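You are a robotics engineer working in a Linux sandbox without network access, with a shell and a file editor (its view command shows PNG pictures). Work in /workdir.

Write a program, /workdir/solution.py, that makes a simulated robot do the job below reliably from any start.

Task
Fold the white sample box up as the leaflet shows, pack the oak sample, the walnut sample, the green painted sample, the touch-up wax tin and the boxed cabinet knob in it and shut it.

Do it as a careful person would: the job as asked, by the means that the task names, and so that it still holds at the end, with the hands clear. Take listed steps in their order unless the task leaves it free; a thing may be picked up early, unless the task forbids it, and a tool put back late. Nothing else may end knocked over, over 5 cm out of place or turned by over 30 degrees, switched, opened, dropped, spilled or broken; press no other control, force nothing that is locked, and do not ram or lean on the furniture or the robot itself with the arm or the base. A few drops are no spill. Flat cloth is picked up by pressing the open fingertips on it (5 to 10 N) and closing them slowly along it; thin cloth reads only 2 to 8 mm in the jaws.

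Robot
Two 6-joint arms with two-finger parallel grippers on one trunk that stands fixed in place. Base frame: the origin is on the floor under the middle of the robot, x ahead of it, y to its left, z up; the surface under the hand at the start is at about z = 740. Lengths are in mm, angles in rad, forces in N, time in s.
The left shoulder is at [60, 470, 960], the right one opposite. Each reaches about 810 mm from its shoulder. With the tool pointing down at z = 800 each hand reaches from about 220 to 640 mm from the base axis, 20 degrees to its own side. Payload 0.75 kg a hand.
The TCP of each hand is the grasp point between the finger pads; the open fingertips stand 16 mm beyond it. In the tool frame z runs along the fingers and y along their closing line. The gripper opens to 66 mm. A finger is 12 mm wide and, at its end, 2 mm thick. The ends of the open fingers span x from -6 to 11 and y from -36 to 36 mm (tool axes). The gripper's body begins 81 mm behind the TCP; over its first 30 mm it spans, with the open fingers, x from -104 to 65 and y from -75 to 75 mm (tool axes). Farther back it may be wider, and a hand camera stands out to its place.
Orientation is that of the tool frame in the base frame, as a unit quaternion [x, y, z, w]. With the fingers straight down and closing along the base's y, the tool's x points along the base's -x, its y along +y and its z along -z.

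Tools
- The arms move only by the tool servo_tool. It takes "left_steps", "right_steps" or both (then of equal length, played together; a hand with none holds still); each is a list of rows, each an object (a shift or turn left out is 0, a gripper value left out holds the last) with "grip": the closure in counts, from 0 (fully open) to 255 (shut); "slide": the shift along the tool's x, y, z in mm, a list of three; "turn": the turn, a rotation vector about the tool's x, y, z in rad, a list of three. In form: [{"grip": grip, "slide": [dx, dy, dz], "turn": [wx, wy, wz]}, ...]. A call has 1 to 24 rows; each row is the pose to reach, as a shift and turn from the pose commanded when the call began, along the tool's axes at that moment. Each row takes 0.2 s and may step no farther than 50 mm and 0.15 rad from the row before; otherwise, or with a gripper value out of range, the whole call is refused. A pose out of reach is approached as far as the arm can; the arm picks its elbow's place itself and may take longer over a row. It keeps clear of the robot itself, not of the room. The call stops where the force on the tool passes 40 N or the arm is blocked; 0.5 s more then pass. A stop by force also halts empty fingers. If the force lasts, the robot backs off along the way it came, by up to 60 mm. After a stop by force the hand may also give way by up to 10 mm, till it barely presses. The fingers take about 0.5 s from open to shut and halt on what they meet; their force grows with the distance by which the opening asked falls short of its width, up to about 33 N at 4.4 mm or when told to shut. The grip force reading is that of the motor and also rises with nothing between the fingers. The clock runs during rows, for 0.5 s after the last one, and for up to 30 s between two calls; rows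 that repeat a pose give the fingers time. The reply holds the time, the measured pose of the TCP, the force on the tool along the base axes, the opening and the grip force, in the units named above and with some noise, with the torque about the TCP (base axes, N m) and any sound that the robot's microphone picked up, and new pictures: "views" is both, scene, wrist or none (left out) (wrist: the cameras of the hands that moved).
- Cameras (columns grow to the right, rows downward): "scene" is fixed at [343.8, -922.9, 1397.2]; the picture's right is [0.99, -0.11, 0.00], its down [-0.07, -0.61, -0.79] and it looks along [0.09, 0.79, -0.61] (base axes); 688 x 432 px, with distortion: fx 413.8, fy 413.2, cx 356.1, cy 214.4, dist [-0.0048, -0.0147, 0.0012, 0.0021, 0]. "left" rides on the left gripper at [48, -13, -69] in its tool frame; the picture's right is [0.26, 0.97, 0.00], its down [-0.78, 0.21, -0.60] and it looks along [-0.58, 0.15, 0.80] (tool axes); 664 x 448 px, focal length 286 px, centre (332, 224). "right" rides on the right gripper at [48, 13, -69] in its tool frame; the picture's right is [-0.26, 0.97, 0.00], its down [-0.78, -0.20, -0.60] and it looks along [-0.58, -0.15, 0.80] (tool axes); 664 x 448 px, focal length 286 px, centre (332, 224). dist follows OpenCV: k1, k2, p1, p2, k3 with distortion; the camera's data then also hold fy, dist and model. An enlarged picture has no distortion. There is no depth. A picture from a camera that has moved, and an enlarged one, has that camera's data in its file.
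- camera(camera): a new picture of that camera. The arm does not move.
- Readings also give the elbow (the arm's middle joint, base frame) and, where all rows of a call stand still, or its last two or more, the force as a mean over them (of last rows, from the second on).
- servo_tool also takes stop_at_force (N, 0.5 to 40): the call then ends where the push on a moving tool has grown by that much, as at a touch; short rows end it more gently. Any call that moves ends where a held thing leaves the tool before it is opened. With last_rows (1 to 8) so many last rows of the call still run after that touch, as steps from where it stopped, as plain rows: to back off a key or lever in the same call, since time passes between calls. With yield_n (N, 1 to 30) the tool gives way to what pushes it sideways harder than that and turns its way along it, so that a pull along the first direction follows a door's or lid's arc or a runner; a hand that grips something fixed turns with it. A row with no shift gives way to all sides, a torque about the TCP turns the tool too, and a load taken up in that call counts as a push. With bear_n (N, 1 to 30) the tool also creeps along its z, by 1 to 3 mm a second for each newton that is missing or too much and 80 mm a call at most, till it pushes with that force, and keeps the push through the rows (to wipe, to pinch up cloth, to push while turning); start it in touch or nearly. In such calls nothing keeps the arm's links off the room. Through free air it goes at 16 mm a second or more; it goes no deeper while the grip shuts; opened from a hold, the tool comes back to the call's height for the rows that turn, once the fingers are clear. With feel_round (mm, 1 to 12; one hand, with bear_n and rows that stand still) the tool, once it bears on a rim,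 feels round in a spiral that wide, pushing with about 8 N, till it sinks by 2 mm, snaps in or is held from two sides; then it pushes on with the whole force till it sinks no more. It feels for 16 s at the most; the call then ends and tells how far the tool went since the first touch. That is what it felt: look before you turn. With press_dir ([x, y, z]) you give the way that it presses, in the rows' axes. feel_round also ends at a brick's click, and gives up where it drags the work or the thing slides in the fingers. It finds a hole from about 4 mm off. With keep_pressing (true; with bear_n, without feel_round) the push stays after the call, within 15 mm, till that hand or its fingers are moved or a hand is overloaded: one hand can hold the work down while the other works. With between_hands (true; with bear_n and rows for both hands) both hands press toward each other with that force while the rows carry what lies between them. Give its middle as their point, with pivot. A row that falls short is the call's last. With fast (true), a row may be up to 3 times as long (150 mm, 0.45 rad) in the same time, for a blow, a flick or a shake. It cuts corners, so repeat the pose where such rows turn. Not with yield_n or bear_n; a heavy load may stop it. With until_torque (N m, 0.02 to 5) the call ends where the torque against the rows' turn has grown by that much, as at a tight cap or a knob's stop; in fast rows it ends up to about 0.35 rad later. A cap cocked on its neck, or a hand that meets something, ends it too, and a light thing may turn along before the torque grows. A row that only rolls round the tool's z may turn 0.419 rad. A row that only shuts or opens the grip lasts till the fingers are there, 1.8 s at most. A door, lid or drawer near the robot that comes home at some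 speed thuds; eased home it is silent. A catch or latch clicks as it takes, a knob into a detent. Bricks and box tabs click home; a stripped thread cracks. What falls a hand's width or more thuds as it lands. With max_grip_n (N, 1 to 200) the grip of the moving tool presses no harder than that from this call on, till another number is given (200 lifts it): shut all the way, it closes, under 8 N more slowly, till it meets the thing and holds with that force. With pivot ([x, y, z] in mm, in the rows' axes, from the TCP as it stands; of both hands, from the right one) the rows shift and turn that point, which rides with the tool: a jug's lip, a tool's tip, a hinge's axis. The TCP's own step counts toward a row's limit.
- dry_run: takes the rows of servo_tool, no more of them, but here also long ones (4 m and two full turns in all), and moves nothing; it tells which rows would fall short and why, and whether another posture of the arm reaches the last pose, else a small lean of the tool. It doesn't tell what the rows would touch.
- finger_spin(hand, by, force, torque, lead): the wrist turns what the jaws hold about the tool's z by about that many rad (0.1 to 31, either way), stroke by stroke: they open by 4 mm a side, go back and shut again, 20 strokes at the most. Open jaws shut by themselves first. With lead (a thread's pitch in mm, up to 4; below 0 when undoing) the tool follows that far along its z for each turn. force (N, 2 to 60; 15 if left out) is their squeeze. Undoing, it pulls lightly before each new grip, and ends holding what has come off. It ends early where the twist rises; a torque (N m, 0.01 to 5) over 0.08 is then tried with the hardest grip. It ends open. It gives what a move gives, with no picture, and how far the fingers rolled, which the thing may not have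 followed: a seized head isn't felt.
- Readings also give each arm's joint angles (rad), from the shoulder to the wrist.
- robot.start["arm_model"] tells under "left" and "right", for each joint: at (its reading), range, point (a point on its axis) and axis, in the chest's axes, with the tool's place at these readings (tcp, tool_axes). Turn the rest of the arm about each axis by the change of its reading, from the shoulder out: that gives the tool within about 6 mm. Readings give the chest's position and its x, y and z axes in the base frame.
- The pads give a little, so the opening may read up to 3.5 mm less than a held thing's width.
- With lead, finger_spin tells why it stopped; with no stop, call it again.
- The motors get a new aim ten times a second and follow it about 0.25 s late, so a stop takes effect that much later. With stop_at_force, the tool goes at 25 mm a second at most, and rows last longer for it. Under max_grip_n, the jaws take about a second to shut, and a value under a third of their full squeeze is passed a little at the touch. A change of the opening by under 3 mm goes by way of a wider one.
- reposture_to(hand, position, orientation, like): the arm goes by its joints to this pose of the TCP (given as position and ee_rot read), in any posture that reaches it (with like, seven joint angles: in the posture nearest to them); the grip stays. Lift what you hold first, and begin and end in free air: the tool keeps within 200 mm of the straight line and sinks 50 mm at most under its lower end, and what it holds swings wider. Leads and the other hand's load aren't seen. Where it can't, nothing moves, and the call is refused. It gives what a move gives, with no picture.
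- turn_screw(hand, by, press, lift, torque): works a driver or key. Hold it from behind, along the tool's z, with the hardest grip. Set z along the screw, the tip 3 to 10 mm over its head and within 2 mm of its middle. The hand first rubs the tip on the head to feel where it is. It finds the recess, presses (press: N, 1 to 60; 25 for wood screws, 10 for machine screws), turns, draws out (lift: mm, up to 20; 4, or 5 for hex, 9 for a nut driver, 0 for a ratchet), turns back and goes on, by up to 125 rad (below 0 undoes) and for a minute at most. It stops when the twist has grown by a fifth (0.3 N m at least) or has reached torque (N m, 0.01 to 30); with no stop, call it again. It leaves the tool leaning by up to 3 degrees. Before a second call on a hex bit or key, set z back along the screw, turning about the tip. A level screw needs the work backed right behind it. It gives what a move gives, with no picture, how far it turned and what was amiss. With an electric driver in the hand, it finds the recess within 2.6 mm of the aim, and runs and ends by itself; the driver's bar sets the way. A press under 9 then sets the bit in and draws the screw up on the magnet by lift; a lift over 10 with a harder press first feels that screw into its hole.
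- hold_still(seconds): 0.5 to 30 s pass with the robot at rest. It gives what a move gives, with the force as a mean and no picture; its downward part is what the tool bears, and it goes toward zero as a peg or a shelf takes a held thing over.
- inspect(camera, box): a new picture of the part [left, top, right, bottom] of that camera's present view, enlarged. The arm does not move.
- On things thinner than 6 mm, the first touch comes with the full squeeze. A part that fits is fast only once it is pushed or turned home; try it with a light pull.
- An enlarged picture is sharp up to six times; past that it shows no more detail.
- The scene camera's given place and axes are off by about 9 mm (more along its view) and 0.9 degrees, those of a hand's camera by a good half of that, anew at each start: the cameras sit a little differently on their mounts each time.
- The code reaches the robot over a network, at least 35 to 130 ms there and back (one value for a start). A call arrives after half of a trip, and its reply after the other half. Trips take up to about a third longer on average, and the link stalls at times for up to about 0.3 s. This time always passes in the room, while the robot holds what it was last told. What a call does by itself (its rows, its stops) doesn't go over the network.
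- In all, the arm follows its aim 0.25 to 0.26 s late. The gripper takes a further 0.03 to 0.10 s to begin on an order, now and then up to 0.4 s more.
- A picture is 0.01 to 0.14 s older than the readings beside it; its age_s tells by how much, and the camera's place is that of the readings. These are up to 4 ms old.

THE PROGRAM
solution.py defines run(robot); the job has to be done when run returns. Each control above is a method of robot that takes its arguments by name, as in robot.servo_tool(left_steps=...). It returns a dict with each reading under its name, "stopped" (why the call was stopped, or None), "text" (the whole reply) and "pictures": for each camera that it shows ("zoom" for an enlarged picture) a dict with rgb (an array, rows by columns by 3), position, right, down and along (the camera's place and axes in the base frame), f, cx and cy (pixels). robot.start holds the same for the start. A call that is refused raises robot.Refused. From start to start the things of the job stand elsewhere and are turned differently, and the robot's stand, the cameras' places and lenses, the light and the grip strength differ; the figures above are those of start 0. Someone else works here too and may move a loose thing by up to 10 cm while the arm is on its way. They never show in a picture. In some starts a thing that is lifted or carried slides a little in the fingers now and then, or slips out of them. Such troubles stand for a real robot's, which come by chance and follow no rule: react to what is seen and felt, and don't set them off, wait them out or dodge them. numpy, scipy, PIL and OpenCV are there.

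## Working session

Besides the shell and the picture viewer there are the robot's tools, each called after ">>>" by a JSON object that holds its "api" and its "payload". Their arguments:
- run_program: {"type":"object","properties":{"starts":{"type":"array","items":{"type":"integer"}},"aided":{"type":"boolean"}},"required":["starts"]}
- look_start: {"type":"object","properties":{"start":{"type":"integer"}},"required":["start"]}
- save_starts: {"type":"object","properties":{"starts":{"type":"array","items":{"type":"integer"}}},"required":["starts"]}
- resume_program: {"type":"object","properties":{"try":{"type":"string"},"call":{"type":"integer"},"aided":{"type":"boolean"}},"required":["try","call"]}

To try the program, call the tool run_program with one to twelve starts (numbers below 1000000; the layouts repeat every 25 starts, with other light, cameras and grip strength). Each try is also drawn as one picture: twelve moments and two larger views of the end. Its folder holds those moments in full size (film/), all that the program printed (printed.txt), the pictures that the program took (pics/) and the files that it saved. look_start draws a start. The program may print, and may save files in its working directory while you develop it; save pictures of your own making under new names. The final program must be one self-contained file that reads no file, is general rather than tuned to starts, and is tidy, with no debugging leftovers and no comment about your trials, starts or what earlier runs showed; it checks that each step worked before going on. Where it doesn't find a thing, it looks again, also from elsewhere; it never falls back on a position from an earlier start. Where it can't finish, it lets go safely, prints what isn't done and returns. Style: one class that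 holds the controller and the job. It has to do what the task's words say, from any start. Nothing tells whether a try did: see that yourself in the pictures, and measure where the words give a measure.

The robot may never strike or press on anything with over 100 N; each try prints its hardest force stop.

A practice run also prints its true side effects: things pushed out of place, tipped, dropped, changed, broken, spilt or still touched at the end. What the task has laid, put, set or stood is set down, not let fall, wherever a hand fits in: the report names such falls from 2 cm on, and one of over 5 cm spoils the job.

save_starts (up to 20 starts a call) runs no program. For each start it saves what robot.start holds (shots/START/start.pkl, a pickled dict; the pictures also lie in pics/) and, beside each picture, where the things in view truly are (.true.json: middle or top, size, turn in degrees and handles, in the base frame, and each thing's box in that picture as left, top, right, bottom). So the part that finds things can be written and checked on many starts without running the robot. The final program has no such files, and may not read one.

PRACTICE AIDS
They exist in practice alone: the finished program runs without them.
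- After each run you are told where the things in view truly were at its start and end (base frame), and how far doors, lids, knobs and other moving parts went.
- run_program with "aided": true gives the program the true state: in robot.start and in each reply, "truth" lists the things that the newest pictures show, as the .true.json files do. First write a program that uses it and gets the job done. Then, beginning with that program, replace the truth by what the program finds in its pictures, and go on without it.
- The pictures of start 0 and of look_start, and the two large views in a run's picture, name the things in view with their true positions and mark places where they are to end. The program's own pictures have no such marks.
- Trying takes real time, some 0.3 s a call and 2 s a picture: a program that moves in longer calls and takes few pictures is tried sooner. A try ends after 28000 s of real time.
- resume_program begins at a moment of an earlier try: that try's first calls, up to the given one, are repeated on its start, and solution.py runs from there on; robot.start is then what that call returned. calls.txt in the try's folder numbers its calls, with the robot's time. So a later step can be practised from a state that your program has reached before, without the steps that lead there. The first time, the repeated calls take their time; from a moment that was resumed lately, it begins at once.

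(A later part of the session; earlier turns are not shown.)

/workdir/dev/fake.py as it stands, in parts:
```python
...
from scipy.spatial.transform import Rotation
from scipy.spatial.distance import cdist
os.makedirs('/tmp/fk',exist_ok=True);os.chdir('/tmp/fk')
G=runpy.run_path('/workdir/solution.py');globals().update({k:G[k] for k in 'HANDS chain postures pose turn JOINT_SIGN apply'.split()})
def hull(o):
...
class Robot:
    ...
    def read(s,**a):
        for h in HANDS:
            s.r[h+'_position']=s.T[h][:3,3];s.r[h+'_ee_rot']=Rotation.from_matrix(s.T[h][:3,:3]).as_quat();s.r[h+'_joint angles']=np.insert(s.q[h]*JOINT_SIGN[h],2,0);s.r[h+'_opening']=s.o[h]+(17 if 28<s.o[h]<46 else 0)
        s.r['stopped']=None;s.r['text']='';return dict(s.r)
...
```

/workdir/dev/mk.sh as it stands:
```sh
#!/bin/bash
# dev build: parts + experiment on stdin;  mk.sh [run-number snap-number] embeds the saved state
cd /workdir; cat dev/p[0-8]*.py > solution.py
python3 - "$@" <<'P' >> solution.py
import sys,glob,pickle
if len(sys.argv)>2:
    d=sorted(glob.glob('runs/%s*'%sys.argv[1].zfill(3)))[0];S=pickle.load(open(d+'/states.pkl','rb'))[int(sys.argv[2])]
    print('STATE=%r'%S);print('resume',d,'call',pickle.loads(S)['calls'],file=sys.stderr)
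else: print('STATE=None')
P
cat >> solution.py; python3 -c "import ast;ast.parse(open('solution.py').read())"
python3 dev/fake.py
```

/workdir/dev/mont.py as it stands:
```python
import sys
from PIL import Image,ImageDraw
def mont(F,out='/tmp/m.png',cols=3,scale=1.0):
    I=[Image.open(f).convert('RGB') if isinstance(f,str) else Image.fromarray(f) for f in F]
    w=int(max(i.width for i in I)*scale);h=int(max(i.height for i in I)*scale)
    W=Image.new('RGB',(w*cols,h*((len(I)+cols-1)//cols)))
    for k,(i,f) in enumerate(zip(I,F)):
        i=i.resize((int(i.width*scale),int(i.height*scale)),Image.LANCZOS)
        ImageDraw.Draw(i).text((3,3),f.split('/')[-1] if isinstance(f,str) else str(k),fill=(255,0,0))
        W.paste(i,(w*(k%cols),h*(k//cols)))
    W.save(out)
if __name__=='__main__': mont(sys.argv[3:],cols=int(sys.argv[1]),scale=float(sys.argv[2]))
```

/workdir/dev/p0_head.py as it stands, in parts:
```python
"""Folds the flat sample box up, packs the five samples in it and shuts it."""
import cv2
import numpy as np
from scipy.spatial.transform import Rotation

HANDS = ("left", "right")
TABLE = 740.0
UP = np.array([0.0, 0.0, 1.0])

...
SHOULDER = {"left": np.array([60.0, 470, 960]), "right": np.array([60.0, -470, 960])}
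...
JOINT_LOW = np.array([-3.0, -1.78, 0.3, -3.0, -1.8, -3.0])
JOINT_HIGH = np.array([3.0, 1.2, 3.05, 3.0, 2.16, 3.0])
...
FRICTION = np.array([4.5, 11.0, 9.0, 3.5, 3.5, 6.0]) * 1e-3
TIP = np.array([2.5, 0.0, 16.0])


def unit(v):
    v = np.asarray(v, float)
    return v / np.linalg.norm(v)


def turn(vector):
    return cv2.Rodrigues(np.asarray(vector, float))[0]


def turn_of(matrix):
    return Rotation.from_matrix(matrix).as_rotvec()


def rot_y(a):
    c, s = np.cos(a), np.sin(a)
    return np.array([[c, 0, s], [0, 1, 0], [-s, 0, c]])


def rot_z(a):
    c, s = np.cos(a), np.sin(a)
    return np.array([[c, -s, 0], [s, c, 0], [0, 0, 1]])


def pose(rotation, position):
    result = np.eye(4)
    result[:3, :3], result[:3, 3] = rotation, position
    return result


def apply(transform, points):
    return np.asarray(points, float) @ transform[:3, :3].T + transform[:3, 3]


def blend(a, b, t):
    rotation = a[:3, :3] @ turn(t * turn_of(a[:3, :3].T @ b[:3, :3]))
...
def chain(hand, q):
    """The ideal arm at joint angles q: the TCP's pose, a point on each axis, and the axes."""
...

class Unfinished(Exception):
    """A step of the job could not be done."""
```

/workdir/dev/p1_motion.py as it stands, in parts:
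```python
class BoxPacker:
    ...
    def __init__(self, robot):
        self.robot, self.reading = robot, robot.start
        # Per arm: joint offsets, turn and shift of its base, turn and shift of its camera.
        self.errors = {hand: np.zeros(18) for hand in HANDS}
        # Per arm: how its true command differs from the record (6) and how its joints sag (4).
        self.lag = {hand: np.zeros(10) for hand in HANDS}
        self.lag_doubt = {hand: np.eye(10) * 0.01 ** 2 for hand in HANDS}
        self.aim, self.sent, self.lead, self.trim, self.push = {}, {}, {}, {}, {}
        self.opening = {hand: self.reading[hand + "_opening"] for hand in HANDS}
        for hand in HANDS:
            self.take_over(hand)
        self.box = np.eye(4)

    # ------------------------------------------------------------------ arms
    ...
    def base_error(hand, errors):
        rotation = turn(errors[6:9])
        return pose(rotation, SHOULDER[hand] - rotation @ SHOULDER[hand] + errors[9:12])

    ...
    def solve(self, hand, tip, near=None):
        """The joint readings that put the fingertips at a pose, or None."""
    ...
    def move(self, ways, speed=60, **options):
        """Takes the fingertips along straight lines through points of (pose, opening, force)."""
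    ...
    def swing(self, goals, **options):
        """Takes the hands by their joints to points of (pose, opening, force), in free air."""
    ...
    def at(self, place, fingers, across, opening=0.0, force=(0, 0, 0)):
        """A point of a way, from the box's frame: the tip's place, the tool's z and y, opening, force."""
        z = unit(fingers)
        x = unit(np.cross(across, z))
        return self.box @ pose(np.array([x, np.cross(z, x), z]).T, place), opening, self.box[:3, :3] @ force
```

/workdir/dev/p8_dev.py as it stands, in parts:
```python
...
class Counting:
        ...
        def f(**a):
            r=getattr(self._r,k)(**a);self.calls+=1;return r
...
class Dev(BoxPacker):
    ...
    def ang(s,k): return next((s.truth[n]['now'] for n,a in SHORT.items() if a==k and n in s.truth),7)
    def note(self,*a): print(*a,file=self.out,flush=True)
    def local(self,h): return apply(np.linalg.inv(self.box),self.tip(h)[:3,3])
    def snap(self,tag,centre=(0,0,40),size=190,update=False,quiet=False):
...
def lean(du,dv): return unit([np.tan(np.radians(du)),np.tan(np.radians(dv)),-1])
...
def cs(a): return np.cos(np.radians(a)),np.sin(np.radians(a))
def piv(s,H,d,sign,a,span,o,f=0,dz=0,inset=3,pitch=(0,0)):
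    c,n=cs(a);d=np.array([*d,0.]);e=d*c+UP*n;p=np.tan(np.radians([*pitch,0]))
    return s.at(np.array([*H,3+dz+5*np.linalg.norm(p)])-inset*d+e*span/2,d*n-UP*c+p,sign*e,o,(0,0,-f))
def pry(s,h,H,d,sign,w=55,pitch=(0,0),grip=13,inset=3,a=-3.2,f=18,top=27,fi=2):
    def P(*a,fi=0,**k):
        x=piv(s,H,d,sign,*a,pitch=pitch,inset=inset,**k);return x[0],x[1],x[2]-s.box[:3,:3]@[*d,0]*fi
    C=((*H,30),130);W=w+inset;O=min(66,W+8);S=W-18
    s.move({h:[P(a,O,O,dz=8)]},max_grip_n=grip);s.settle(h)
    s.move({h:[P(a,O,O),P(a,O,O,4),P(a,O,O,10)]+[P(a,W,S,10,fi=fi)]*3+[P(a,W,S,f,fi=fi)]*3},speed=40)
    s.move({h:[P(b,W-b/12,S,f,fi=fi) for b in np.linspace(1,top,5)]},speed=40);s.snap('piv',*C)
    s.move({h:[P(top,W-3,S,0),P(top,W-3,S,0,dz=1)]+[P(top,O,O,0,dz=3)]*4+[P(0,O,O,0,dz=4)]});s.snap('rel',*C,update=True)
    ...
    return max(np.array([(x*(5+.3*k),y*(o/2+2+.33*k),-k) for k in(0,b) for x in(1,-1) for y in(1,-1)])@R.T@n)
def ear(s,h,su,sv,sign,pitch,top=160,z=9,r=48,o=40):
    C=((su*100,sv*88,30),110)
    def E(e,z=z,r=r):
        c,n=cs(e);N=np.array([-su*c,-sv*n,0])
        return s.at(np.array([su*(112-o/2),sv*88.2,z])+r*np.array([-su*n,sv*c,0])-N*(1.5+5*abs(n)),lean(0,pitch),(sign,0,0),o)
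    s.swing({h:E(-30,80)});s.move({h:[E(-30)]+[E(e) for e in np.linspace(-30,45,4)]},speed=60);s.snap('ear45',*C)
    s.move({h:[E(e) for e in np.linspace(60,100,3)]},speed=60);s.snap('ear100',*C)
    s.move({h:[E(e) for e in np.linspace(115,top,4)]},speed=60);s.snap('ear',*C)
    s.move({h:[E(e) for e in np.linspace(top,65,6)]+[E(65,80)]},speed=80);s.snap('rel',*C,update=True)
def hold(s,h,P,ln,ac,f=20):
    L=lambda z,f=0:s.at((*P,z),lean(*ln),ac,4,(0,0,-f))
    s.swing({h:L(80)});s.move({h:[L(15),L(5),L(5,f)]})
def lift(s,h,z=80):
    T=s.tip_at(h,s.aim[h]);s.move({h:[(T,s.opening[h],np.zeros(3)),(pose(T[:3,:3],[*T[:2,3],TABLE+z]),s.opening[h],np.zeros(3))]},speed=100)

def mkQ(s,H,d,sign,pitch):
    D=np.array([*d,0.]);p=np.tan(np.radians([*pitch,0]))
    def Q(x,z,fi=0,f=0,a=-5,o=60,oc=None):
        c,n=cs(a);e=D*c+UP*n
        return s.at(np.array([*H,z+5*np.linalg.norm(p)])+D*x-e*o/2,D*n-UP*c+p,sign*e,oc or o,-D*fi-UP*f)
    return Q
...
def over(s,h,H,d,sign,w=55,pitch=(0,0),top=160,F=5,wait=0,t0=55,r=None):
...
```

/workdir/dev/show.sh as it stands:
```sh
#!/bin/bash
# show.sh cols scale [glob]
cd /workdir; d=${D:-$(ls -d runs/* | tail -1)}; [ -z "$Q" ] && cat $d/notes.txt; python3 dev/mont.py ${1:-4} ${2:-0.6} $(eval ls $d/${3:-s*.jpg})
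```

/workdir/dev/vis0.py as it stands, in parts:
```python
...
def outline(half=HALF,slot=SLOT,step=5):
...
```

```bash
cd /workdir; dev/show.sh 5 0.45
```

```text
TEXT 
8 top t73 L [-1.5 80.5  5.3] 4.0 R [-49.8 -72.6  37.9] 60.4 | [[413, -43, 741], -4, 0] LS132 LFE-2 LBE-2 RBE-1
9 held t93 L [-0.8 80.2  5.3] 4.0 R [-46.  -73.3  37.4] 60.4 | [[414, -44, 741], -4, 0] LS134 LFE-2 LBE-2 RBE-1
10 rel t96 L [-0.8 80.2  5.3] 4.0 R [-101.   -71.    75.5] 60.1 | [[414, -44, 741], -4, 0] LS76 RS67 LFE-2 LBE-2 RBE-1
11 top t98 L [-1.6 80.9  5.3] 4.0 R [-43.  -72.8  29.6] 61.3 | [[415, -44, 741], -4, 0] LS144 LFE-19 LBE-19 RBE-1
12 rel t100 L [-1.7 80.9  5.4] 3.9 R [-100.8  -71.2   75.3] 60.1 | [[415, -44, 741], -4, 0] LS79 RS67 LFE-7 LBE-7 RBE-1
13 top t102 L [-1.7 80.6  5.2] 4.2 R [-34.3 -77.4  29.1] 61.5 | [[415, -44, 741], -4, 0] LS150 LFE-35 LBE-35 RBE-1
14 rel t104 L [-1.8 80.6  5.4] 4.0 R [-100.8  -72.1   76.1] 60.1 | [[415, -44, 741], -4, 0] LS82 RS67 LFE-25 LBE-25 RBE-1
15 top t107 L [-1.8 80.8  5.2] 4.3 R [-28.7 -79.6  20.4] 61.0 | [[416, -44, 741], -3, 0] LS161 LFE-72 LBE-78 RBE-1
16 rel t109 L [-1.8 80.6  5.4] 4.0 R [-101.2  -71.3   75.5] 60.1 | [[416, -44, 741], -3, 0] LS86 RS67 LFE-35 LBE-36 RBE-1
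17 later t130 L [-1.9 81.   5.4] 4.0 R [-100.6  -67.4   79.9] 60.1 | [[416, -44, 741], -3, 0] LS86 RS67 LFE-35 LBE-36 RBE-1
```

View /tmp/m.png

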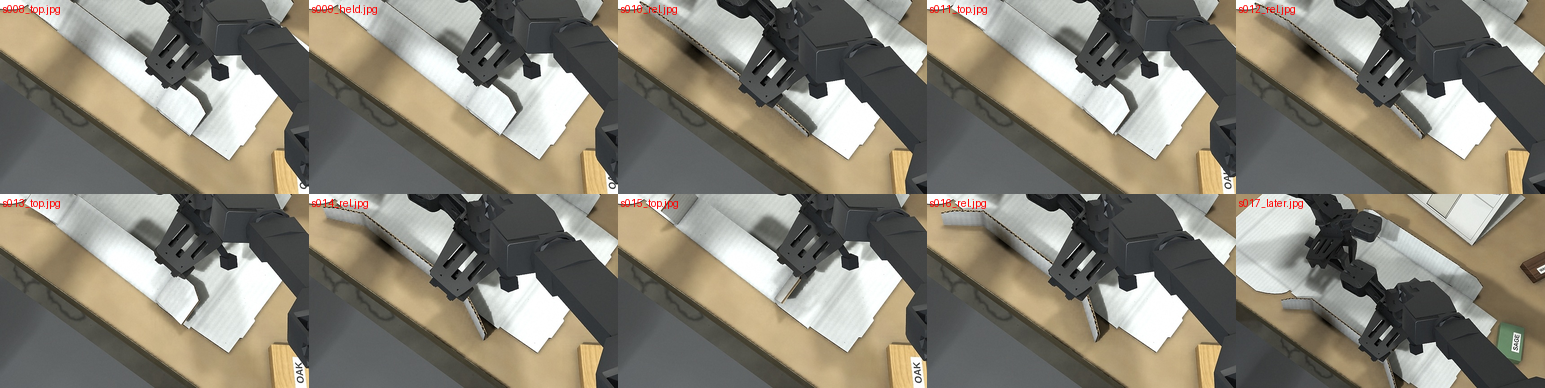

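```bash
cd /workdir; dev/mk.sh 35 17 <<'E'
def run(robot):
    s=Dev(robot);h='right';w=55
    H,d,sign,k,pitch=(111.5,-75),(1,0),-1,'RS',(0,24)
    lift(s,'left',90);s.swing({'left':s.at((-20,200,150),lean(0,-20),(1,1,0),4)});lift(s,h,110)
    s.swing({h:mkQ(s,H,d,sign,pitch)(30,100)});hold(s,'left',(-20,80),(0,-30),(1,.3,0),18)
    for t in(5,15,30,30): over(s,h,H,d,sign,pitch=pitch,top=138,F=5,wait=t)
    ear(s,h,1,-1,-1,20)
    lift(s,h,100);s.swing({h:s.at((0,-120,110),lean(0,10),(-1,0,0),40)})
    ear(s,h,-1,-1,-1,10)
E
```

```text
fake ok
snap:hands/slab/low 18:15/79/13 19:15/79/13resume runs/035_start13 call 63
```

>>> {"api": "resume_program", "payload": {"try": "035_start13", "call": 63, "aided": true}}

```text
start 13: the program crashed; ended at 259 s after 47 calls; force stops 3, the hardest at 53 N; side effects: none; picture: runs/036_start13/film.png
truly, at the start (base frame, mm): white sample box middle [402.0, -26.0, 741.0], turned 0.0 degrees; oak sample middle [318.0, -321.0, 749.0], turned 34.0 degrees; white sample box inside top [402.0, -24.0, 743.0], turned 0.0 degrees; walnut sample middle [674.0, -273.0, 749.0], turned -25.0 degrees; green painted sample middle [477.0, -297.0, 749.0], turned 20.0 degrees; touch-up wax tin middle [464.0, 543.0, 750.0], turned -27.0 degrees; boxed cabinet knob middle [399.0, 433.0, 752.0], turned 70.0 degrees; white sample box left front ear middle [263.0, -143.0, 741.0], turned to -0.0 degrees (shut 90.0, open 0.0); white sample box front wall middle [402.0, -145.0, 741.0], turned to -0.0 degrees (shut 90.0, open 0.0); white sample box wall top middle [402.0, -176.0, 741.0], turned to -0.0 degrees (shut 90.0, open 0.0); white sample box lid middle [402.0, 208.0, 741.0], turned to 0.0 degrees (shut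 90.0, open 0.0); white sample box inner wall middle [402.0, -206.0, 741.0], turned to -0.0 degrees (shut 90.0, open 0.0); white sample box left lid wing middle [274.0, 211.0, 741.0], turned to 0.0 degrees (shut 90.0, open 0.0); white sample box left side middle [263.0, -26.0, 741.0], turned to 0.0 degrees (shut 90.0, open 0.0); white sample box back wall middle [402.0, 94.0, 741.0], turned to -0.0 degrees (shut 90.0, open 0.0); white sample box lid flap middle [402.0, 317.0, 741.0], turned to 0.0 degrees (shut 90.0, open 0.0)
truly, at the end (base frame, mm): white sample box middle [475.0, 12.0, 742.0], turned -4.0 degrees; oak sample middle [318.0, -321.0, 749.0], turned 34.0 degrees; white sample box inside top [475.0, 14.0, 743.0], turned -4.0 degrees; walnut sample middle [674.0, -273.0, 749.0], turned -25.0 degrees; green painted sample middle [477.0, -297.0, 749.0], turned 20.0 degrees; touch-up wax tin middle [464.0, 543.0, 750.0], turned -27.0 degrees; boxed cabinet knob middle [399.0, 433.0, 752.0], turned 70.0 degrees; white sample box left front ear middle [334.0, -89.0, 766.0], turned to -35.9 degrees (shut 90.0, open 0.0); white sample box left side middle [360.0, 21.0, 769.0], turned to 82.5 degrees (shut 90.0, open 0.0); white sample box left back ear middle [351.0, 133.0, 767.0], turned to -37.3 degrees (shut 90.0, open 0.0); white sample box back wall middle [484.0, 131.0, 742.0], turned to -0.3 degrees (shut 90.0, open 0.0); white sample box wall top middle [463.0, -138.0, 742.0], turned to 0.0 degrees (shut 90.0, open 0.0); white sample box front wall middle [465.0, -107.0, 742.0], turned to 0.3 degrees (shut 90.0, open 0.0); white sample box inner wall middle [461.0, -168.0, 742.0], turned to -0.0 degrees (shut 90.0, open 0.0); white sample box right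 side middle [595.0, 3.0, 768.0], turned to 70.1 degrees (shut 90.0, open 0.0); white sample box right front ear middle [561.0, -87.0, 777.0], turned to 82.4 degrees (shut 90.0, open 0.0)
truly, parts that move: white sample box left front ear turns from 90 (shut) to 0 (open) degrees: -0 at the start, -72.7 to -0 on the way, -35.9 at the end; white sample box front wall turns from 90 (shut) to 0 (open) degrees: -0 at the start, -0 to 0.3 on the way, 0.3 at the end; white sample box wall top turns from 90 (shut) to 0 (open) degrees: -0 at the start, -0 to -0 on the way, 0 at the end; white sample box lid turns from 90 (shut) to 0 (open) degrees: 0 at the start, -0.3 to 0.1 on the way, 0.1 at the end; white sample box inner wall turns from 90 (shut) to 0 (open) degrees: -0 at the start, -0 to -0 on the way, -0 at the end; white sample box left lid wing turns from 90 (shut) to 0 (open) degrees: 0 at the start, 0 to 0.1 on the way, 0.1 at the end; white sample box left side turns from 90 (shut) to 0 (open) degrees: 0 at the start, 0 to 161.3 on the way, 82.5 at the end; white sample box back wall turns from 90 (shut) to 0 (open) degrees: -0 at the start, -0.3 to 0.3 on the way, -0.3 at the end
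Traceback (most recent call last):
  File "solution.py", line 410, in run
    ear(s,h,-1,-1,-1,10)
    ~~~^^^^^^^^^^^^^^^^^
  File "solution.py", line 371, in ear
    s.move({h:[E(e) for e in np.linspace(115,top,4)]},speed=60);s.snap('ear',*C)
    ~~~~~~^^^^^^^^^^^^^^^^^^^^^^^^^^^^^^^^^^^^^^^^^^^^^^^^^^^^^
  File "solution.py", line 234, in move
    return self.play(tracks, **options)
           ~~~~~~~~~^^^^^^^^^^^^^^^^^^^
  File "solution.py", line 302, in play
    if s.fails>2: raise Unfinished('stops')
                  ^^^^^^^^^^^^^^^^^^^^^^^^^
<run_path>.Unfinished: stops
```

```bash
cd /workdir; dev/show.sh 4 0.5 's03*.jpg'
```

```text
TEXT 
18 top t143 L [-21.3  79.3   5.2] 4.0 R [ 46.6 -72.9  36.2] 60.9 | [[415, -46, 741], -4, 0] LS86 RS136 RFE-3 LBE-36 RBE-3
19 held t148 L [-21.4  78.9   5.2] 4.0 R [ 45.3 -73.6  35.7] 60.9 | [[414, -46, 741], -4, 0] LS86 RS137 RFE-6 LBE-36 RBE-6
20 rel t150 L [-21.5  78.7   5.2] 4.0 R [ 99.8 -75.6  73.4] 60.1 | [[414, -47, 741], -4, 0] LS86 RS80 LBE-36
21 top t153 L [-21.1  80.5   5.3] 4.0 R [ 46.2 -72.2  37.9] 60.9 | [[414, -47, 741], -5, 0] LS86 RS137 RFE-4 LBE-36 RBE-4
22 held t168 L [-21.2  80.    5.2] 4.0 R [ 44.2 -73.5  37.2] 60.8 | [[413, -47, 741], -5, 0] LS86 RS138 RFE-7 LBE-36 RBE-7
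23 rel t170 L [-21.3  80.    5.3] 4.0 R [100.5 -76.5  72.8] 60.1 | [[413, -47, 741], -5, 0] LS86 RS82 LBE-36
24 top t173 L [-21.3  80.4   5.3] 4.0 R [ 46.6 -72.3  37.9] 60.9 | [[413, -48, 741], -5, 0] LS86 RS137 RFE-4 LBE-36 RBE-4
25 held t203 L [-21.7  79.8   5.2] 4.0 R [ 43.8 -73.9  37.3] 60.8 | [[412, -48, 741], -6, 0] LS86 RS138 RFE-7 LBE-36 RBE-7
26 rel t206 L [-21.7  79.7   5.2] 4.0 R [100.4 -75.8  73.4] 60.1 | [[412, -48, 741], -6, 0] LS86 RS82 LBE-36
27 top t208 L [-21.9  79.9   5.2] 4.0 R [ 46.5 -71.8  37.3] 61.0 | [[412, -48, 741], -6, 0] LS86 RS137 RFE-4 LBE-36 RBE-4
28 held t238 L [-22.2  79.5   5.3] 4.0 R [ 43.4 -73.5  37. ] 60.8 | [[410, -49, 741], -6, 0] LS86 RS138 RFE-7 LBE-36 RBE-7
29 rel t240 L [-22.2  79.5   5.3] 4.0 R [100.3 -76.1  73.8] 60.1 | [[410, -49, 741], -6, 0] LS86 RS82 LBE-36
30 ear45 t245 L [-21.3  80.6   5.3] 4.0 R [  64.1 -128.6    8.5] 40.4 | [[410, -49, 741], -6, 0] LS86 RS84 RFE39 LBE-36
31 ear100 t246 L [-21.3  80.6   5.3] 4.0 R [ 44.3 -89.5   9.2] 40.0 | [[410, -49, 741], -6, 0] LS86 RS83 RFE97 LBE-36
32 ear t248 L [-21.2  80.6   5.3] 4.0 R [ 71.4 -45.4   8.8] 40.0 | [[410, -49, 741], -6, 0] LS86 RS71 RFE160 LBE-36
33 rel t250 L [-21.2  80.6   5.4] 4.0 R [  50.6 -115.7   78.6] 40.0 | [[410, -49, 741], -6, 0] LS86 RFE82 LBE-36
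TEXT stops so far: 1, the hardest at 53 N stopped in row 6 (right hand): the force on the tool passed its limit at 53 N (the readings are from after the stop); the commanded pose is now the measured one
34 ear45 t256 L [-19.6  81.    5.6] 4.5 R [-123.4 -125.8   47. ] 41.2 | [[411, -49, 742], -7, 0] LS82 LFE-35 LBE-38
TEXT stops so far: 2, the hardest at 53 N stopped in row 4 (right hand): the force on the tool passed its limit at 42 N (the readings are from after the stop); the commanded pose is now the measured one
35 ear100 t257 L [-12.2  87.4   6.6] 4.6 R [-113.9 -117.1   45.8] 46.6 | [[421, -41, 742], -7, 0] LS82 LFE-35 LBE-37
TEXT stops so far: 3, the hardest at 53 N stopped in row 7 (right hand): the force on the tool passed its limit at 40 N (the readings are from after the stop); the commanded pose is now the measured one
```

View /tmp/m.png

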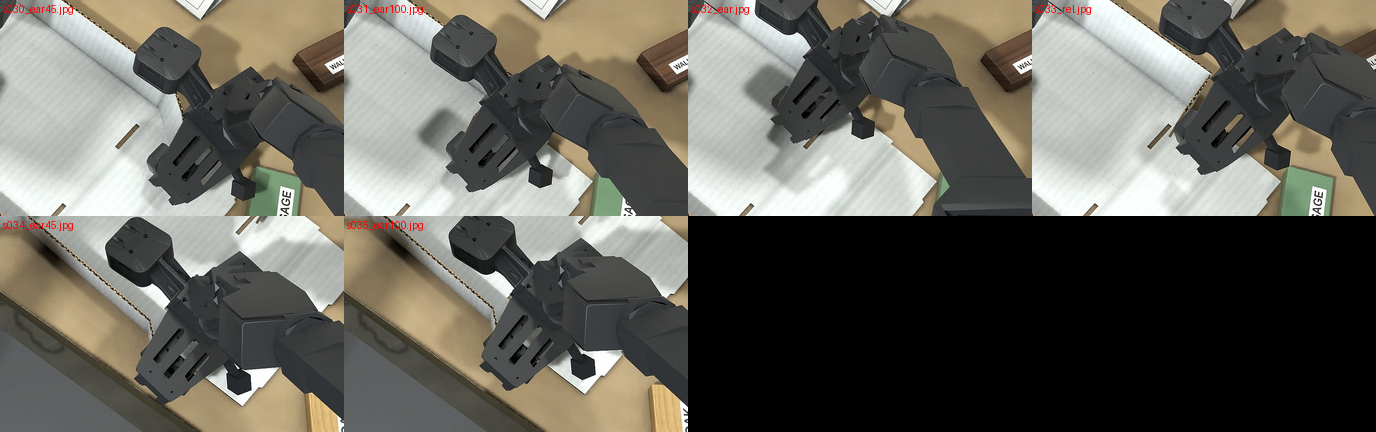

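```bash
cd /workdir; sed -i 's/if s.fails>2/if s.fails>0/' dev/p8_dev.py; dev/mk.sh 36 29 <<'E'
def run(robot):
    s=Dev(robot);h='right';w=55
    def A(t,side,z=48):
        c,n=cs(t);return s.at((111.5+55*c+side*(1.5+2+.33*(55*n+1.5-z)),-75,z),lean(0,24),(-1,0,0),0)
    def look(tag):
        r=s.robot.camera(camera='right');t={t['name']:t for t in r.get('truth',[])}.get('white sample box right side',{}).get('now');s.note(tag,t)
    for t,side in((78,-1),(72,-1),(92,1),(60,-1),(92,1),(105,1)):
        t0=t+25 if side<0 else 52
        s.move({h:[A(t0,side,70),A(t0,side,44),A(t,side,44)]});look('at %d'%t)
        s.move({h:[A(t0,side,44),A(t0,side,70)]});look(' rel')
E
```

```text
fake ok
snap:hands/slab/low resume runs/036_start13 call 93
```

>>> {"api": "resume_program", "payload": {"try": "036_start13", "call": 93, "aided": true}}

```text
start 13: the program ran to its end; ended at 261 s after 24 calls; force stops 0; side effects: sample box is still touched; picture: runs/037_start13/film.png
truly, at the start (base frame, mm): white sample box middle [402.0, -26.0, 741.0], turned 0.0 degrees; oak sample middle [318.0, -321.0, 749.0], turned 34.0 degrees; white sample box inside top [402.0, -24.0, 743.0], turned 0.0 degrees; walnut sample middle [674.0, -273.0, 749.0], turned -25.0 degrees; green painted sample middle [477.0, -297.0, 749.0], turned 20.0 degrees; touch-up wax tin middle [464.0, 543.0, 750.0], turned -27.0 degrees; boxed cabinet knob middle [399.0, 433.0, 752.0], turned 70.0 degrees; white sample box left front ear middle [263.0, -143.0, 741.0], turned to -0.0 degrees (shut 90.0, open 0.0); white sample box front wall middle [402.0, -145.0, 741.0], turned to -0.0 degrees (shut 90.0, open 0.0); white sample box wall top middle [402.0, -176.0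, 741.0], turned to -0.0 degrees (shut 90.0, open 0.0); white sample box lid middle [402.0, 208.0, 741.0], turned to 0.0 degrees (shut 90.0, open 0.0); white sample box inner wall middle [402.0, -206.0, 741.0], turned to -0.0 degrees (shut 90.0, open 0.0); white sample box left lid wing middle [274.0, 211.0, 741.0], turned to 0.0 degrees (shut 90.0, open 0.0); white sample box left side middle [263.0, -26.0, 741.0], turned to 0.0 degrees (shut 90.0, open 0.0); white sample box back wall middle [402.0, 94.0, 741.0], turned to -0.0 degrees (shut 90.0, open 0.0); white sample box lid flap middle [402.0, 317.0, 741.0], turned to 0.0 degrees (shut 90.0, open 0.0)
truly, at the end (base frame, mm): white sample box middle [410.0, -49.0, 741.0], turned -6.0 degrees; oak sample middle [318.0, -321.0, 749.0], turned 34.0 degrees; white sample box inside top [410.0, -48.0, 743.0], turned -6.0 degrees; walnut sample middle [674.0, -273.0, 749.0], turned -25.0 degrees; green painted sample middle [477.0, -297.0, 749.0], turned 20.0 degrees; boxed cabinet knob middle [399.0, 433.0, 752.0], turned 70.0 degrees; white sample box back wall middle [423.0, 69.0, 742.0], turned to 0.2 degrees (shut 90.0, open 0.0); white sample box right front ear middle [510.0, -179.0, 769.0], turned to 1.4 degrees (shut 90.0, open 0.0); white sample box right side middle [524.0, -62.0, 769.0], turned to 82.5 degrees (shut 90.0, open 0.0); white sample box left back ear middle [293.0, 76.0, 768.0], turned to -36.8 degrees (shut 90.0, open 0.0); white sample box left side middle [297.0, -37.0, 769.0], turned to 86.7 degrees (shut 90.0, open 0.0); white sample box right back ear middle [538.0, 54.0, 769.0], turned to -0.6 degrees (shut 90.0, open 0.0); white sample box lid middle [436.0, 182.0, 742.0], turned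 to -0.3 degrees (shut 90.0, open 0.0); white sample box front wall middle [396.0, -168.0, 742.0], turned to 0.0 degrees (shut 90.0, open 0.0); white sample box wall top middle [393.0, -199.0, 742.0], turned to -0.0 degrees (shut 90.0, open 0.0); white sample box left lid wing middle [309.0, 200.0, 742.0], turned to 0.0 degrees (shut 90.0, open 0.0)
truly, parts that move: white sample box left front ear turns from 90 (shut) to 0 (open) degrees: -0 at the start, -35.4 to -0 on the way, -35.3 at the end; white sample box front wall turns from 90 (shut) to 0 (open) degrees: -0 at the start, -0 to 0.1 on the way, 0 at the end; white sample box wall top turns from 90 (shut) to 0 (open) degrees: -0 at the start, -0 to -0 on the way, -0 at the end; white sample box lid turns from 90 (shut) to 0 (open) degrees: 0 at the start, -0.3 to 0 on the way, -0.3 at the end; white sample box inner wall turns from 90 (shut) to 0 (open) degrees: -0 at the start, -0 to -0 on the way, -0 at the end; white sample box left lid wing turns from 90 (shut) to 0 (open) degrees: 0 at the start, 0 to 0.1 on the way, 0 at the end; white sample box left side turns from 90 (shut) to 0 (open) degrees: 0 at the start, 0 to 86.9 on the way, 86.7 at the end; white sample box back wall turns from 90 (shut) to 0 (open) degrees: -0 at the start, -0 to 0.3 on the way, 0.2 at the end
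```

```bash
cd /workdir; cat $(ls -d runs/* | tail -1)/notes.txt
```

```text
TEXT 
at 78 82.5
 rel 83.2
at 72 72.8
 rel 72.1
at 92 92.4
 rel 82.5
at 60 61.6
 rel 66.2
at 92 89.3
 rel 82.5
at 105 106.0
 rel 82.5
```

```bash
cd /workdir; python3 - <<'E'
import pickle,numpy as np,cv2,json
exec(open('dev/p0_head.py').read())
BALLS=np.array([(2.5,4,8,7,1),(2.5,8,-8,12,1),(2.5,13,-28,17,1),(2.5,20,-54,22,1),(2.5,-4,8,7,-1),(2.5,-8,-8,12,-1),(2.5,-13,-28,17,-1),(2.5,-20,-54,22,-1),
 (0,-55,-96,28,0),(0,-27,-96,30,0),(0,27,-96,30,0),(0,55,-96,28,0),(0,0,-120,40,0),(0,0,-160,36,0),(0,0,-200,40,0),(-78,0,-92,30,0),(-45,0,-110,18,0),(54,0,-77,22,0)],float)
ims=[]
for n in (0,1,2,4,7,13):
    S=pickle.load(open('shots/%d/start.pkl'%n,'rb'));p=S['pictures']['scene'];im=cv2.resize(p['rgb'][...,::-1],None,fx=3,fy=3,interpolation=cv2.INTER_CUBIC);im=(255*(im/255.)**.6).astype('u1')
    h='right';T=pose(Rotation.from_quat(S[h+'_ee_rot']).as_matrix(),S[h+'_position'])
    B=BALLS[:,:3]+np.outer(BALLS[:,4],[0,33,0]);c=apply(T,B)-p['position'];z=c@p['along'];u=(c@p['right']/z*p['f']+p['cx'])*3;v=(c@p['down']/z*p['f']+p['cy'])*3
    for a,b,r in zip(u,v,BALLS[:,3]/z*p['f']*3): cv2.circle(im,(int(a),int(b)),int(r),(0,255,0),1)
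    ims.append(cv2.getRectSubPix(im,(480,480),(u.mean(),v.mean()-20)))
cv2.imwrite('/tmp/m.png',np.vstack([np.hstack(ims[:3]),np.hstack(ims[3:])]))
E
```

```text
(no output)
```

View /tmp/m.png

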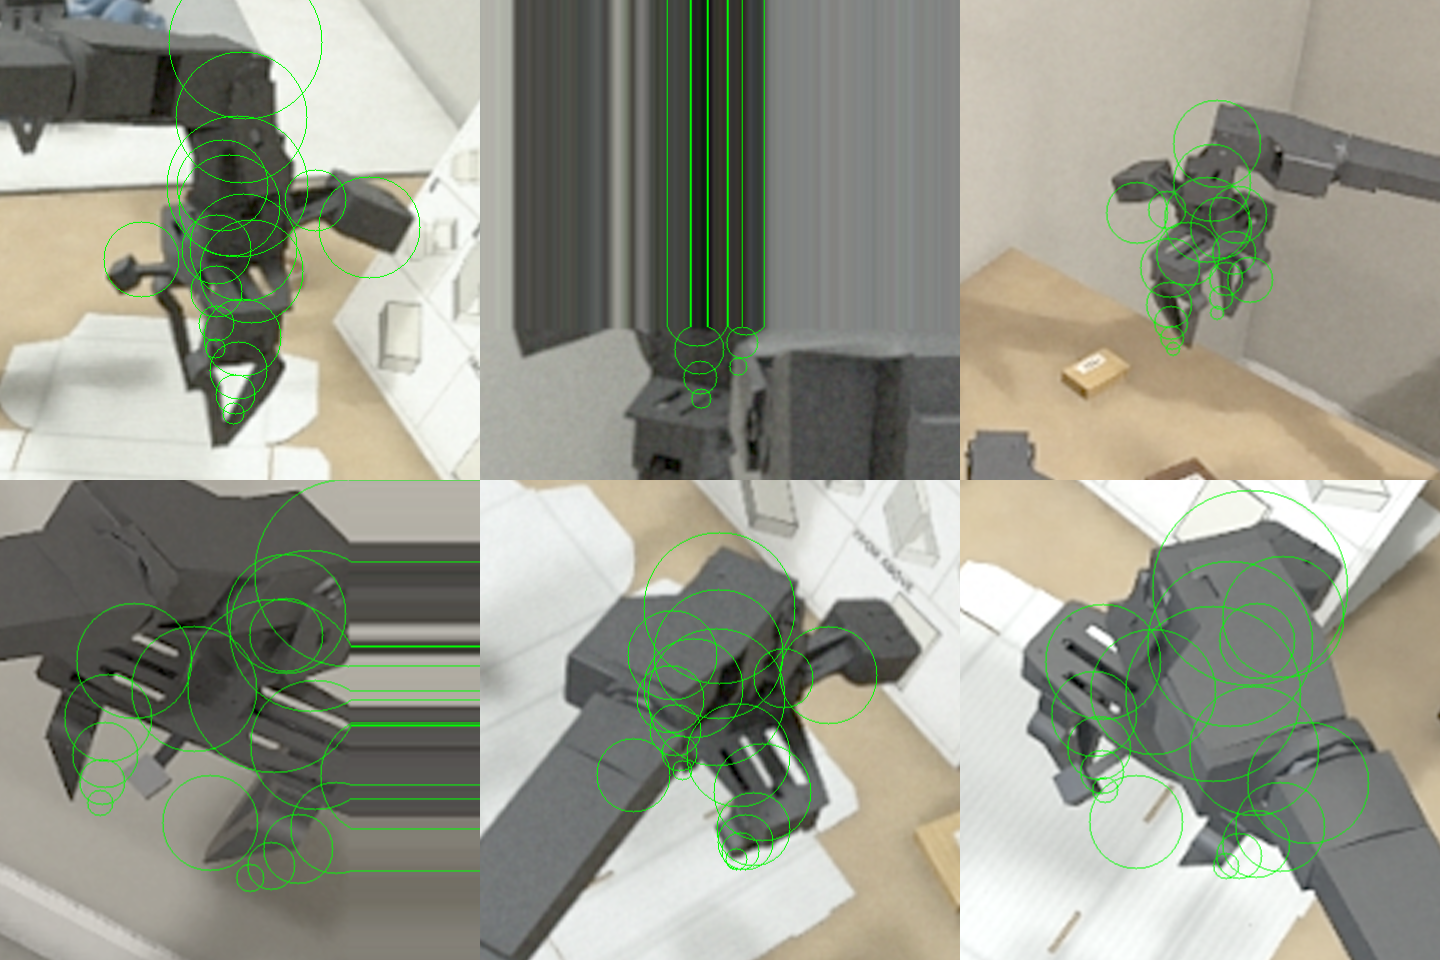

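```bash
cd /workdir; python3 - <<'E'
p='dev/p0_head.py';t=open(p).read()
t=t.replace('''from scipy.spatial.transform import Rotation
''','''from scipy.spatial.distance import cdist
from scipy.spatial.transform import Rotation
''').replace('import cv2\n','from itertools import product\n\nimport cv2\n',1)
t=t.replace('''HANDS = ("left", "right")
''','''HANDS = ("left", "right")
OTHER = {"left": "right", "right": "left"}
''')
t=t.replace('''TIP = np.array([2.5, 0.0, 16.0])
''','''TIP = np.array([2.5, 0.0, 16.0])
PEDESTAL_EDGE, PEDESTAL_TOP = 185.0, 833.0

# The hand as balls in the tool frame: x, y, z, radius, and which way the ball goes as the fingers open.
HAND_BALLS = np.array(
    [(2.5, s * y, z, r, s) for s in (1, -1) for y, z, r in ((2, 11, 5), (5, -4, 10), (11, -28, 16), (17, -56, 21))]
    + [(x, y, -99, 19, 0) for x in (-14, 14) for y in (-60, -30, 0, 30, 60)]
    + [(0, 0, -125, 40, 0), (0, 0, -160, 36, 0), (0, 0, -200, 40, 0),
       (-80, 0, -108, 30, 0), (-45, 0, -115, 18, 0), (54, 0, -77, 20, 0)], float)


def mirrored(half):
    return half + [(-u, v) for u, v in half[::-1]]


# The blank, from the middle of its floor, with v towards the lid. For each panel: the panel that it
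# hangs on, the middle of that crease, the way from the crease across the panel, and its outline.
PANELS = {
    "floor": (None, (0, 0), (0, 0), mirrored([(111.5, -91.5), (111.5, 91.5)])),
    "front": ("floor", (0, -91.5), (0, -1), mirrored([(113, -146.5), (113, -91.5)])),
    "top": ("front", (0, -146.5), (0, -1), mirrored([(108.6, -153.4), (108.6, -146.5)])),
    "inner": ("top", (0, -153.4), (0, -1), mirrored(
        [(44, -206), (46, -209.1), (77, -209.1), (79, -206), (105.5, -206), (108.6, -153.4)])),
    "back": ("floor", (0, 91.5), (0, 1), mirrored([(111.5, 91.5), (111.5, 146.6)])),
    "lid": ("back", (0, 146.6), (0, 1), mirrored([(107.5, 146.6), (107.5, 319.7)])),
    "flap": ("lid", (0, 319.7), (0, 1), mirrored([(102.8, 319.7), (91, 368)])),
}
for side in (1, -1):
    PANELS["side", side] = ("floor", (111.5 * side, 0), (side, 0), [
        (u * side, v) for u, v in ((111.5, -90), (166.5, -90), (166.5, 90), (111.5, 90))][::side])
    PANELS["wing", side] = ("lid", (107 * side, 251), (side, 0), [(u * side, v) for u, v in (
        (107, 151.7), (120.1, 156.6), (131.3, 166.6), (141.6, 180.6), (154.5, 205.3), (154.5, 297), (107, 315))][::side])
    for end in (1, -1):
        PANELS["ear", side, end] = (("side", side), (139.5 * side, 88.2 * end), (0, end), [
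            (u * side, v * end) for u, v in (
                (114.5, 88.2), (164.5, 88.2), (164.5, 128), (154.5, 148), (114.5, 148))][::side * end])
''')
t=t.replace('''class Unfinished''','''def folded(angles):
    """The pose of each panel in the box's frame, with the creases bent by these angles (degrees)."""
    poses = {None: np.eye(4)}
    for name, (parent, crease, way, _) in PANELS.items():
        rotation = turn(np.radians(angles.get(name, 0.0)) * np.array([way[1], -way[0], 0.0]))
        point = np.array([*crease, 1.5])
        poses[name] = poses[parent] @ pose(rotation, point - rotation @ point)
    return poses


def card_points(angles):
    """Points all over the panels that stand off the table, in the box's frame."""
    poses, points = folded(angles), [[(0, 0, -500)]]
    for name, panel in PANELS.items():
        spans = [np.linspace(a, b, int((b - a) / 14) + 2) for a, b in zip(np.min(panel[3], 0), np.max(panel[3], 0))]
        placed = apply(poses[name], list(product(*spans, [1.5])))
        points.append(placed[placed[:, 2] > 8])
    return np.vstack(points)


class Unfinished''')
open(p,'w').write(t)
p='dev/p1_motion.py';t=open(p).read()
t=t.replace("        self.box = np.eye(4)\n","        self.box, self.angles = np.eye(4), {}\n")
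open(p,'w').write(t)
open('dev/p2_plan.py','w').write('''    # ------------------------------------------------------------------ keeping clear

    def balls(self, hand, q, opening):
        """The hand and the forearm as rows of x, y, z, radius; the first eight are the fingers."""
        tcp, points, _ = chain(hand, q + self.errors[hand][:6])
        centres = np.vstack([apply(tcp, HAND_BALLS[:, :3] + np.outer(HAND_BALLS[:, 4], [0, opening / 2, 0])),
                             np.linspace(points[3], points[2], 7)[1:]])
        return np.c_[apply(self.base_error(hand, self.errors[hand]), centres), np.r_[HAND_BALLS[:, 3], [34] * 6]]

    @staticmethod
    def apart(a, b):
        """The room between a set of balls and another set of balls or points."""
        return np.min(cdist(a[:, :3], b[:, :3]) - a[:, 3:] - (b[:, 3] if b.shape[1] > 3 else 0))

    def room(self, balls):
        """The room between an arm and the pedestal or the table."""
        beyond = balls[:, [0, 2]] - [PEDESTAL_EDGE, PEDESTAL_TOP]
        pedestal = np.linalg.norm(np.maximum(beyond, 0), axis=1) + np.minimum(beyond.max(axis=1), 0) - balls[:, 3]
        return min(pedestal.min(), np.min(balls[8:, 2] - balls[8:, 3]) - TABLE)

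    def survey(self, hand, points):
        """The balls that an arm sweeps through these points and its least margin, or None if out of reach."""
        swept, margin, q = [], np.inf, None
        for tip, opening, _ in points:
            last, q = q, self.solve(hand, tip, q)
            if q is None or last is not None and np.abs(q - last).max() > 2:
                return None
            swept.append(self.balls(hand, q, opening))
            margin = min(margin, self.room(swept[-1]), 100 * (q[2] - 0.75), 100 * (q[4] - 0.25),
                         100 * np.min(np.r_[q - JOINT_LOW, JOINT_HIGH - q]))
        return np.vstack(swept), margin

    def holding_pose(self, hand, places, swept, shapes):
        """The place and the lean with which a hand holds the card down farthest from all else."""
        card = apply(self.box, np.vstack([card_points({**self.angles, **shape}) for shape in shapes]))
        options = []
        for place, lean, veer, roll in product(places, (20, 30, 38), (-30, 0, 30), (-90, -45, 0, 45, 90)):
            away = np.array([*place, 0]) - apply(np.linalg.inv(self.box), SHOULDER[hand])
            away = rot_z(np.radians(veer)) @ unit(away * [1, 1, 0])
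            fingers, across = away * np.tan(np.radians(lean)) - UP, rot_z(np.radians(90 + roll)) @ away
            found = self.survey(hand, [self.at((*place, z), fingers, across) for z in (5, 60)])
            if found:
                margin = min(2 * found[1], self.apart(found[0], swept), 3 * self.apart(found[0], card), 45)
                options.append((margin - 0.2 * lean - 0.03 * (abs(veer) + abs(roll)), place, fingers, across))
        if not options:
            raise Unfinished(f"the {hand} hand cannot hold the box down")
        return max(options, key=lambda option: option[0])

''')
p='dev/p8_dev.py';t=open(p).read()
t=t[:t.index('def ear(')]+t[t.index('def hold('):]
t+='''
def ahold(s,g,places,way,shapes,first=None):
    h=OTHER[g];f=s.survey(h,way)
    if f is None: raise Unfinished('no reach')
    sc,P,F,A=s.holding_pose(g,places,f[0],shapes);s.note('hold',g,'margin %.0f score %.0f'%(f[1],sc),P,F,A)
    L=lambda z,f=0:s.at((*P,z),F,A,3,(0,0,-f))
    for x in HANDS:
        if s.local(x)[2]<70: lift(s,x,85)
    s.swing({g:L(85),h:way[0]});s.move({g:[L(15),L(5),L(5,16)]})
def ear(s,h,su,sv,pitch,top=150,z=8,r=50,o=60,back=True):
    C=((su*100,sv*88,30),110);ac=(sv,0,0);ln=lean(0,-sv*pitch)
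    def E(e,z=z,r=r,f=0):
        c,n=cs(e);N=np.array([-su*c,-sv*n,0])
        return s.at(np.array([su*(112-o/2),sv*88.2,z])+r*np.array([-su*n,sv*c,0])-N*(1.5+5*abs(n)),ln,ac,o,N*f)
    S=lambda x,y,z:s.at((su*(111.5+x-o/2),sv*y,z),ln,ac,o)
    w1=[S(38,105,85),S(38,105,z),S(38,130,z)]+[E(e) for e in np.linspace(-10,100,7)]+[E(e,f=1) for e in np.linspace(115,top,3)]
    w2=[E(e) for e in np.linspace(top,65,6)]+[E(65,75)]
    w3=[S(28,70,75),S(28,70,42),S(0,70,42),S(0,70,42),S(20,70,42),S(20,70,80)]
    ahold(s,OTHER[h],[(u,-sv*v) for u in(-40,0,40) for v in(50,75)],w1+w2+w3,[{}])
    s.move({h:w1},speed=60);s.reading=s.robot.hold_still(seconds=3);s.snap('ear',*C)
    s.move({h:w2},speed=80);s.snap('rel',*C,update=True);s.angles['ear',su,sv]=88
    if back: s.move({h:w3},speed=80);s.snap('side',*C,update=True)
def flapfold(s,h,name,k,along,pitch,places,top=146,w=55):
    _,H,d,_=PANELS[name];H=np.add(H,along);sign=-d[0]*(1 if h=='right' else -1) or d[1];Q=mkQ(s,H,d,sign,pitch)
    way=[Q(w+4,85),Q(w+4,0),piv(s,H,d,sign,27,w,66,pitch=pitch),Q(0,45),Q(-40,25),Q(20,80)]
    ahold(s,OTHER[h],places,way,[{name:a} for a in(90,120,150)])
    for i in range(3):
        pry(s,h,H,d,sign,w=w,pitch=pitch)
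        if s.ang(k)>4: break
    Q0=mkQ(s,H,d,sign,pitch);Q=lambda *x:Q0(*x,a=-4);C=((*H,30),130);r=w-10;t0=7
    def B(t,ov,f):
        c,n=cs(t);return Q(w*c+1.5*n-ov*.15,max(0,w*n-ov),f)
    def A(t,f=0):
        c,n=cs(t);return Q0(r*c+1.5*n,1.5+r*n-1.5*c,f*n,-f*c,a=0)
    o=w*np.sin(np.radians(t0))
    s.move({h:[Q(w+5,0),Q(w+4,0,0,3),Q(w,0,2,3),B(t0,o,3),B(t0+8,o+1,3),B(t0+16,o+2,3),B(t0+26,o+3,3),B(45,10,2),B(60,10,2)]+[A(t,t/30) for t in np.linspace(75,top,6)]},speed=60)
    s.reading=s.robot.hold_still(seconds=5);s.snap('top',*C)
    s.move({h:[A(t) for t in np.linspace(top-15,70,4)]+[Q(25,45),Q(25,80)]},speed=80);s.snap('rel',*C,update=True);s.angles[name]=s.ang(k)
'''
open(p,'w').write(t)
E
sed -i 's/^cd \/workdir; cat/cd \/workdir; rm -f \/tmp\/fk\/notes.txt; cat/' dev/mk.sh; echo 'grep ^hold /tmp/fk/notes.txt' >> dev/mk.sh
dev/mk.sh 29 1 <<'E'
def run(robot):
    s=Dev(robot);h='right'
    P=[(u,v) for u in(-30,0,30) for v in(50,75)]
    flapfold(s,h,('side',1),'RS',(0,-70),(0,24),P)
    flapfold(s,h,('side',-1),'LS',(0,-70),(0,10),P)
    ear(s,'left',-1,1,15,back=False);ear(s,'left',1,1,26,back=False)
    ear(s,h,1,-1,20);ear(s,h,-1,-1,15)
E
```

```text
fake ok
snap:hands/slab/low 4:8/47/122 6:18/9/18 8:5/52/122 11:20/83/30 15:6/36/19
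hold left margin -20 score 41 (-30, 75) [ 0.2 -0.3 -1. ] [0.8 0.6 0. ]
hold left margin 11 score 40 (30, 75) [ 0.1 -0.4 -1. ] [1.  0.2 0. ]
hold right margin 25 score 38 (40, -75) [ 0.2  0.5 -1. ] [-1.   0.3  0. ]
hold right margin 0 score 40 (-40, -75) [ 0.3  0.1 -1. ] [-0.3  0.9  0. ]
hold left margin 23 score 40 (-40, 50) [ 0.2 -0.3 -1. ] [ 1.  -0.2  0. ]
hold left margin 21 score 38 (40, 75) [ 0.1 -0.4 -1. ] [1.  0.2 0. ]resume runs/029_start13 call 4
```

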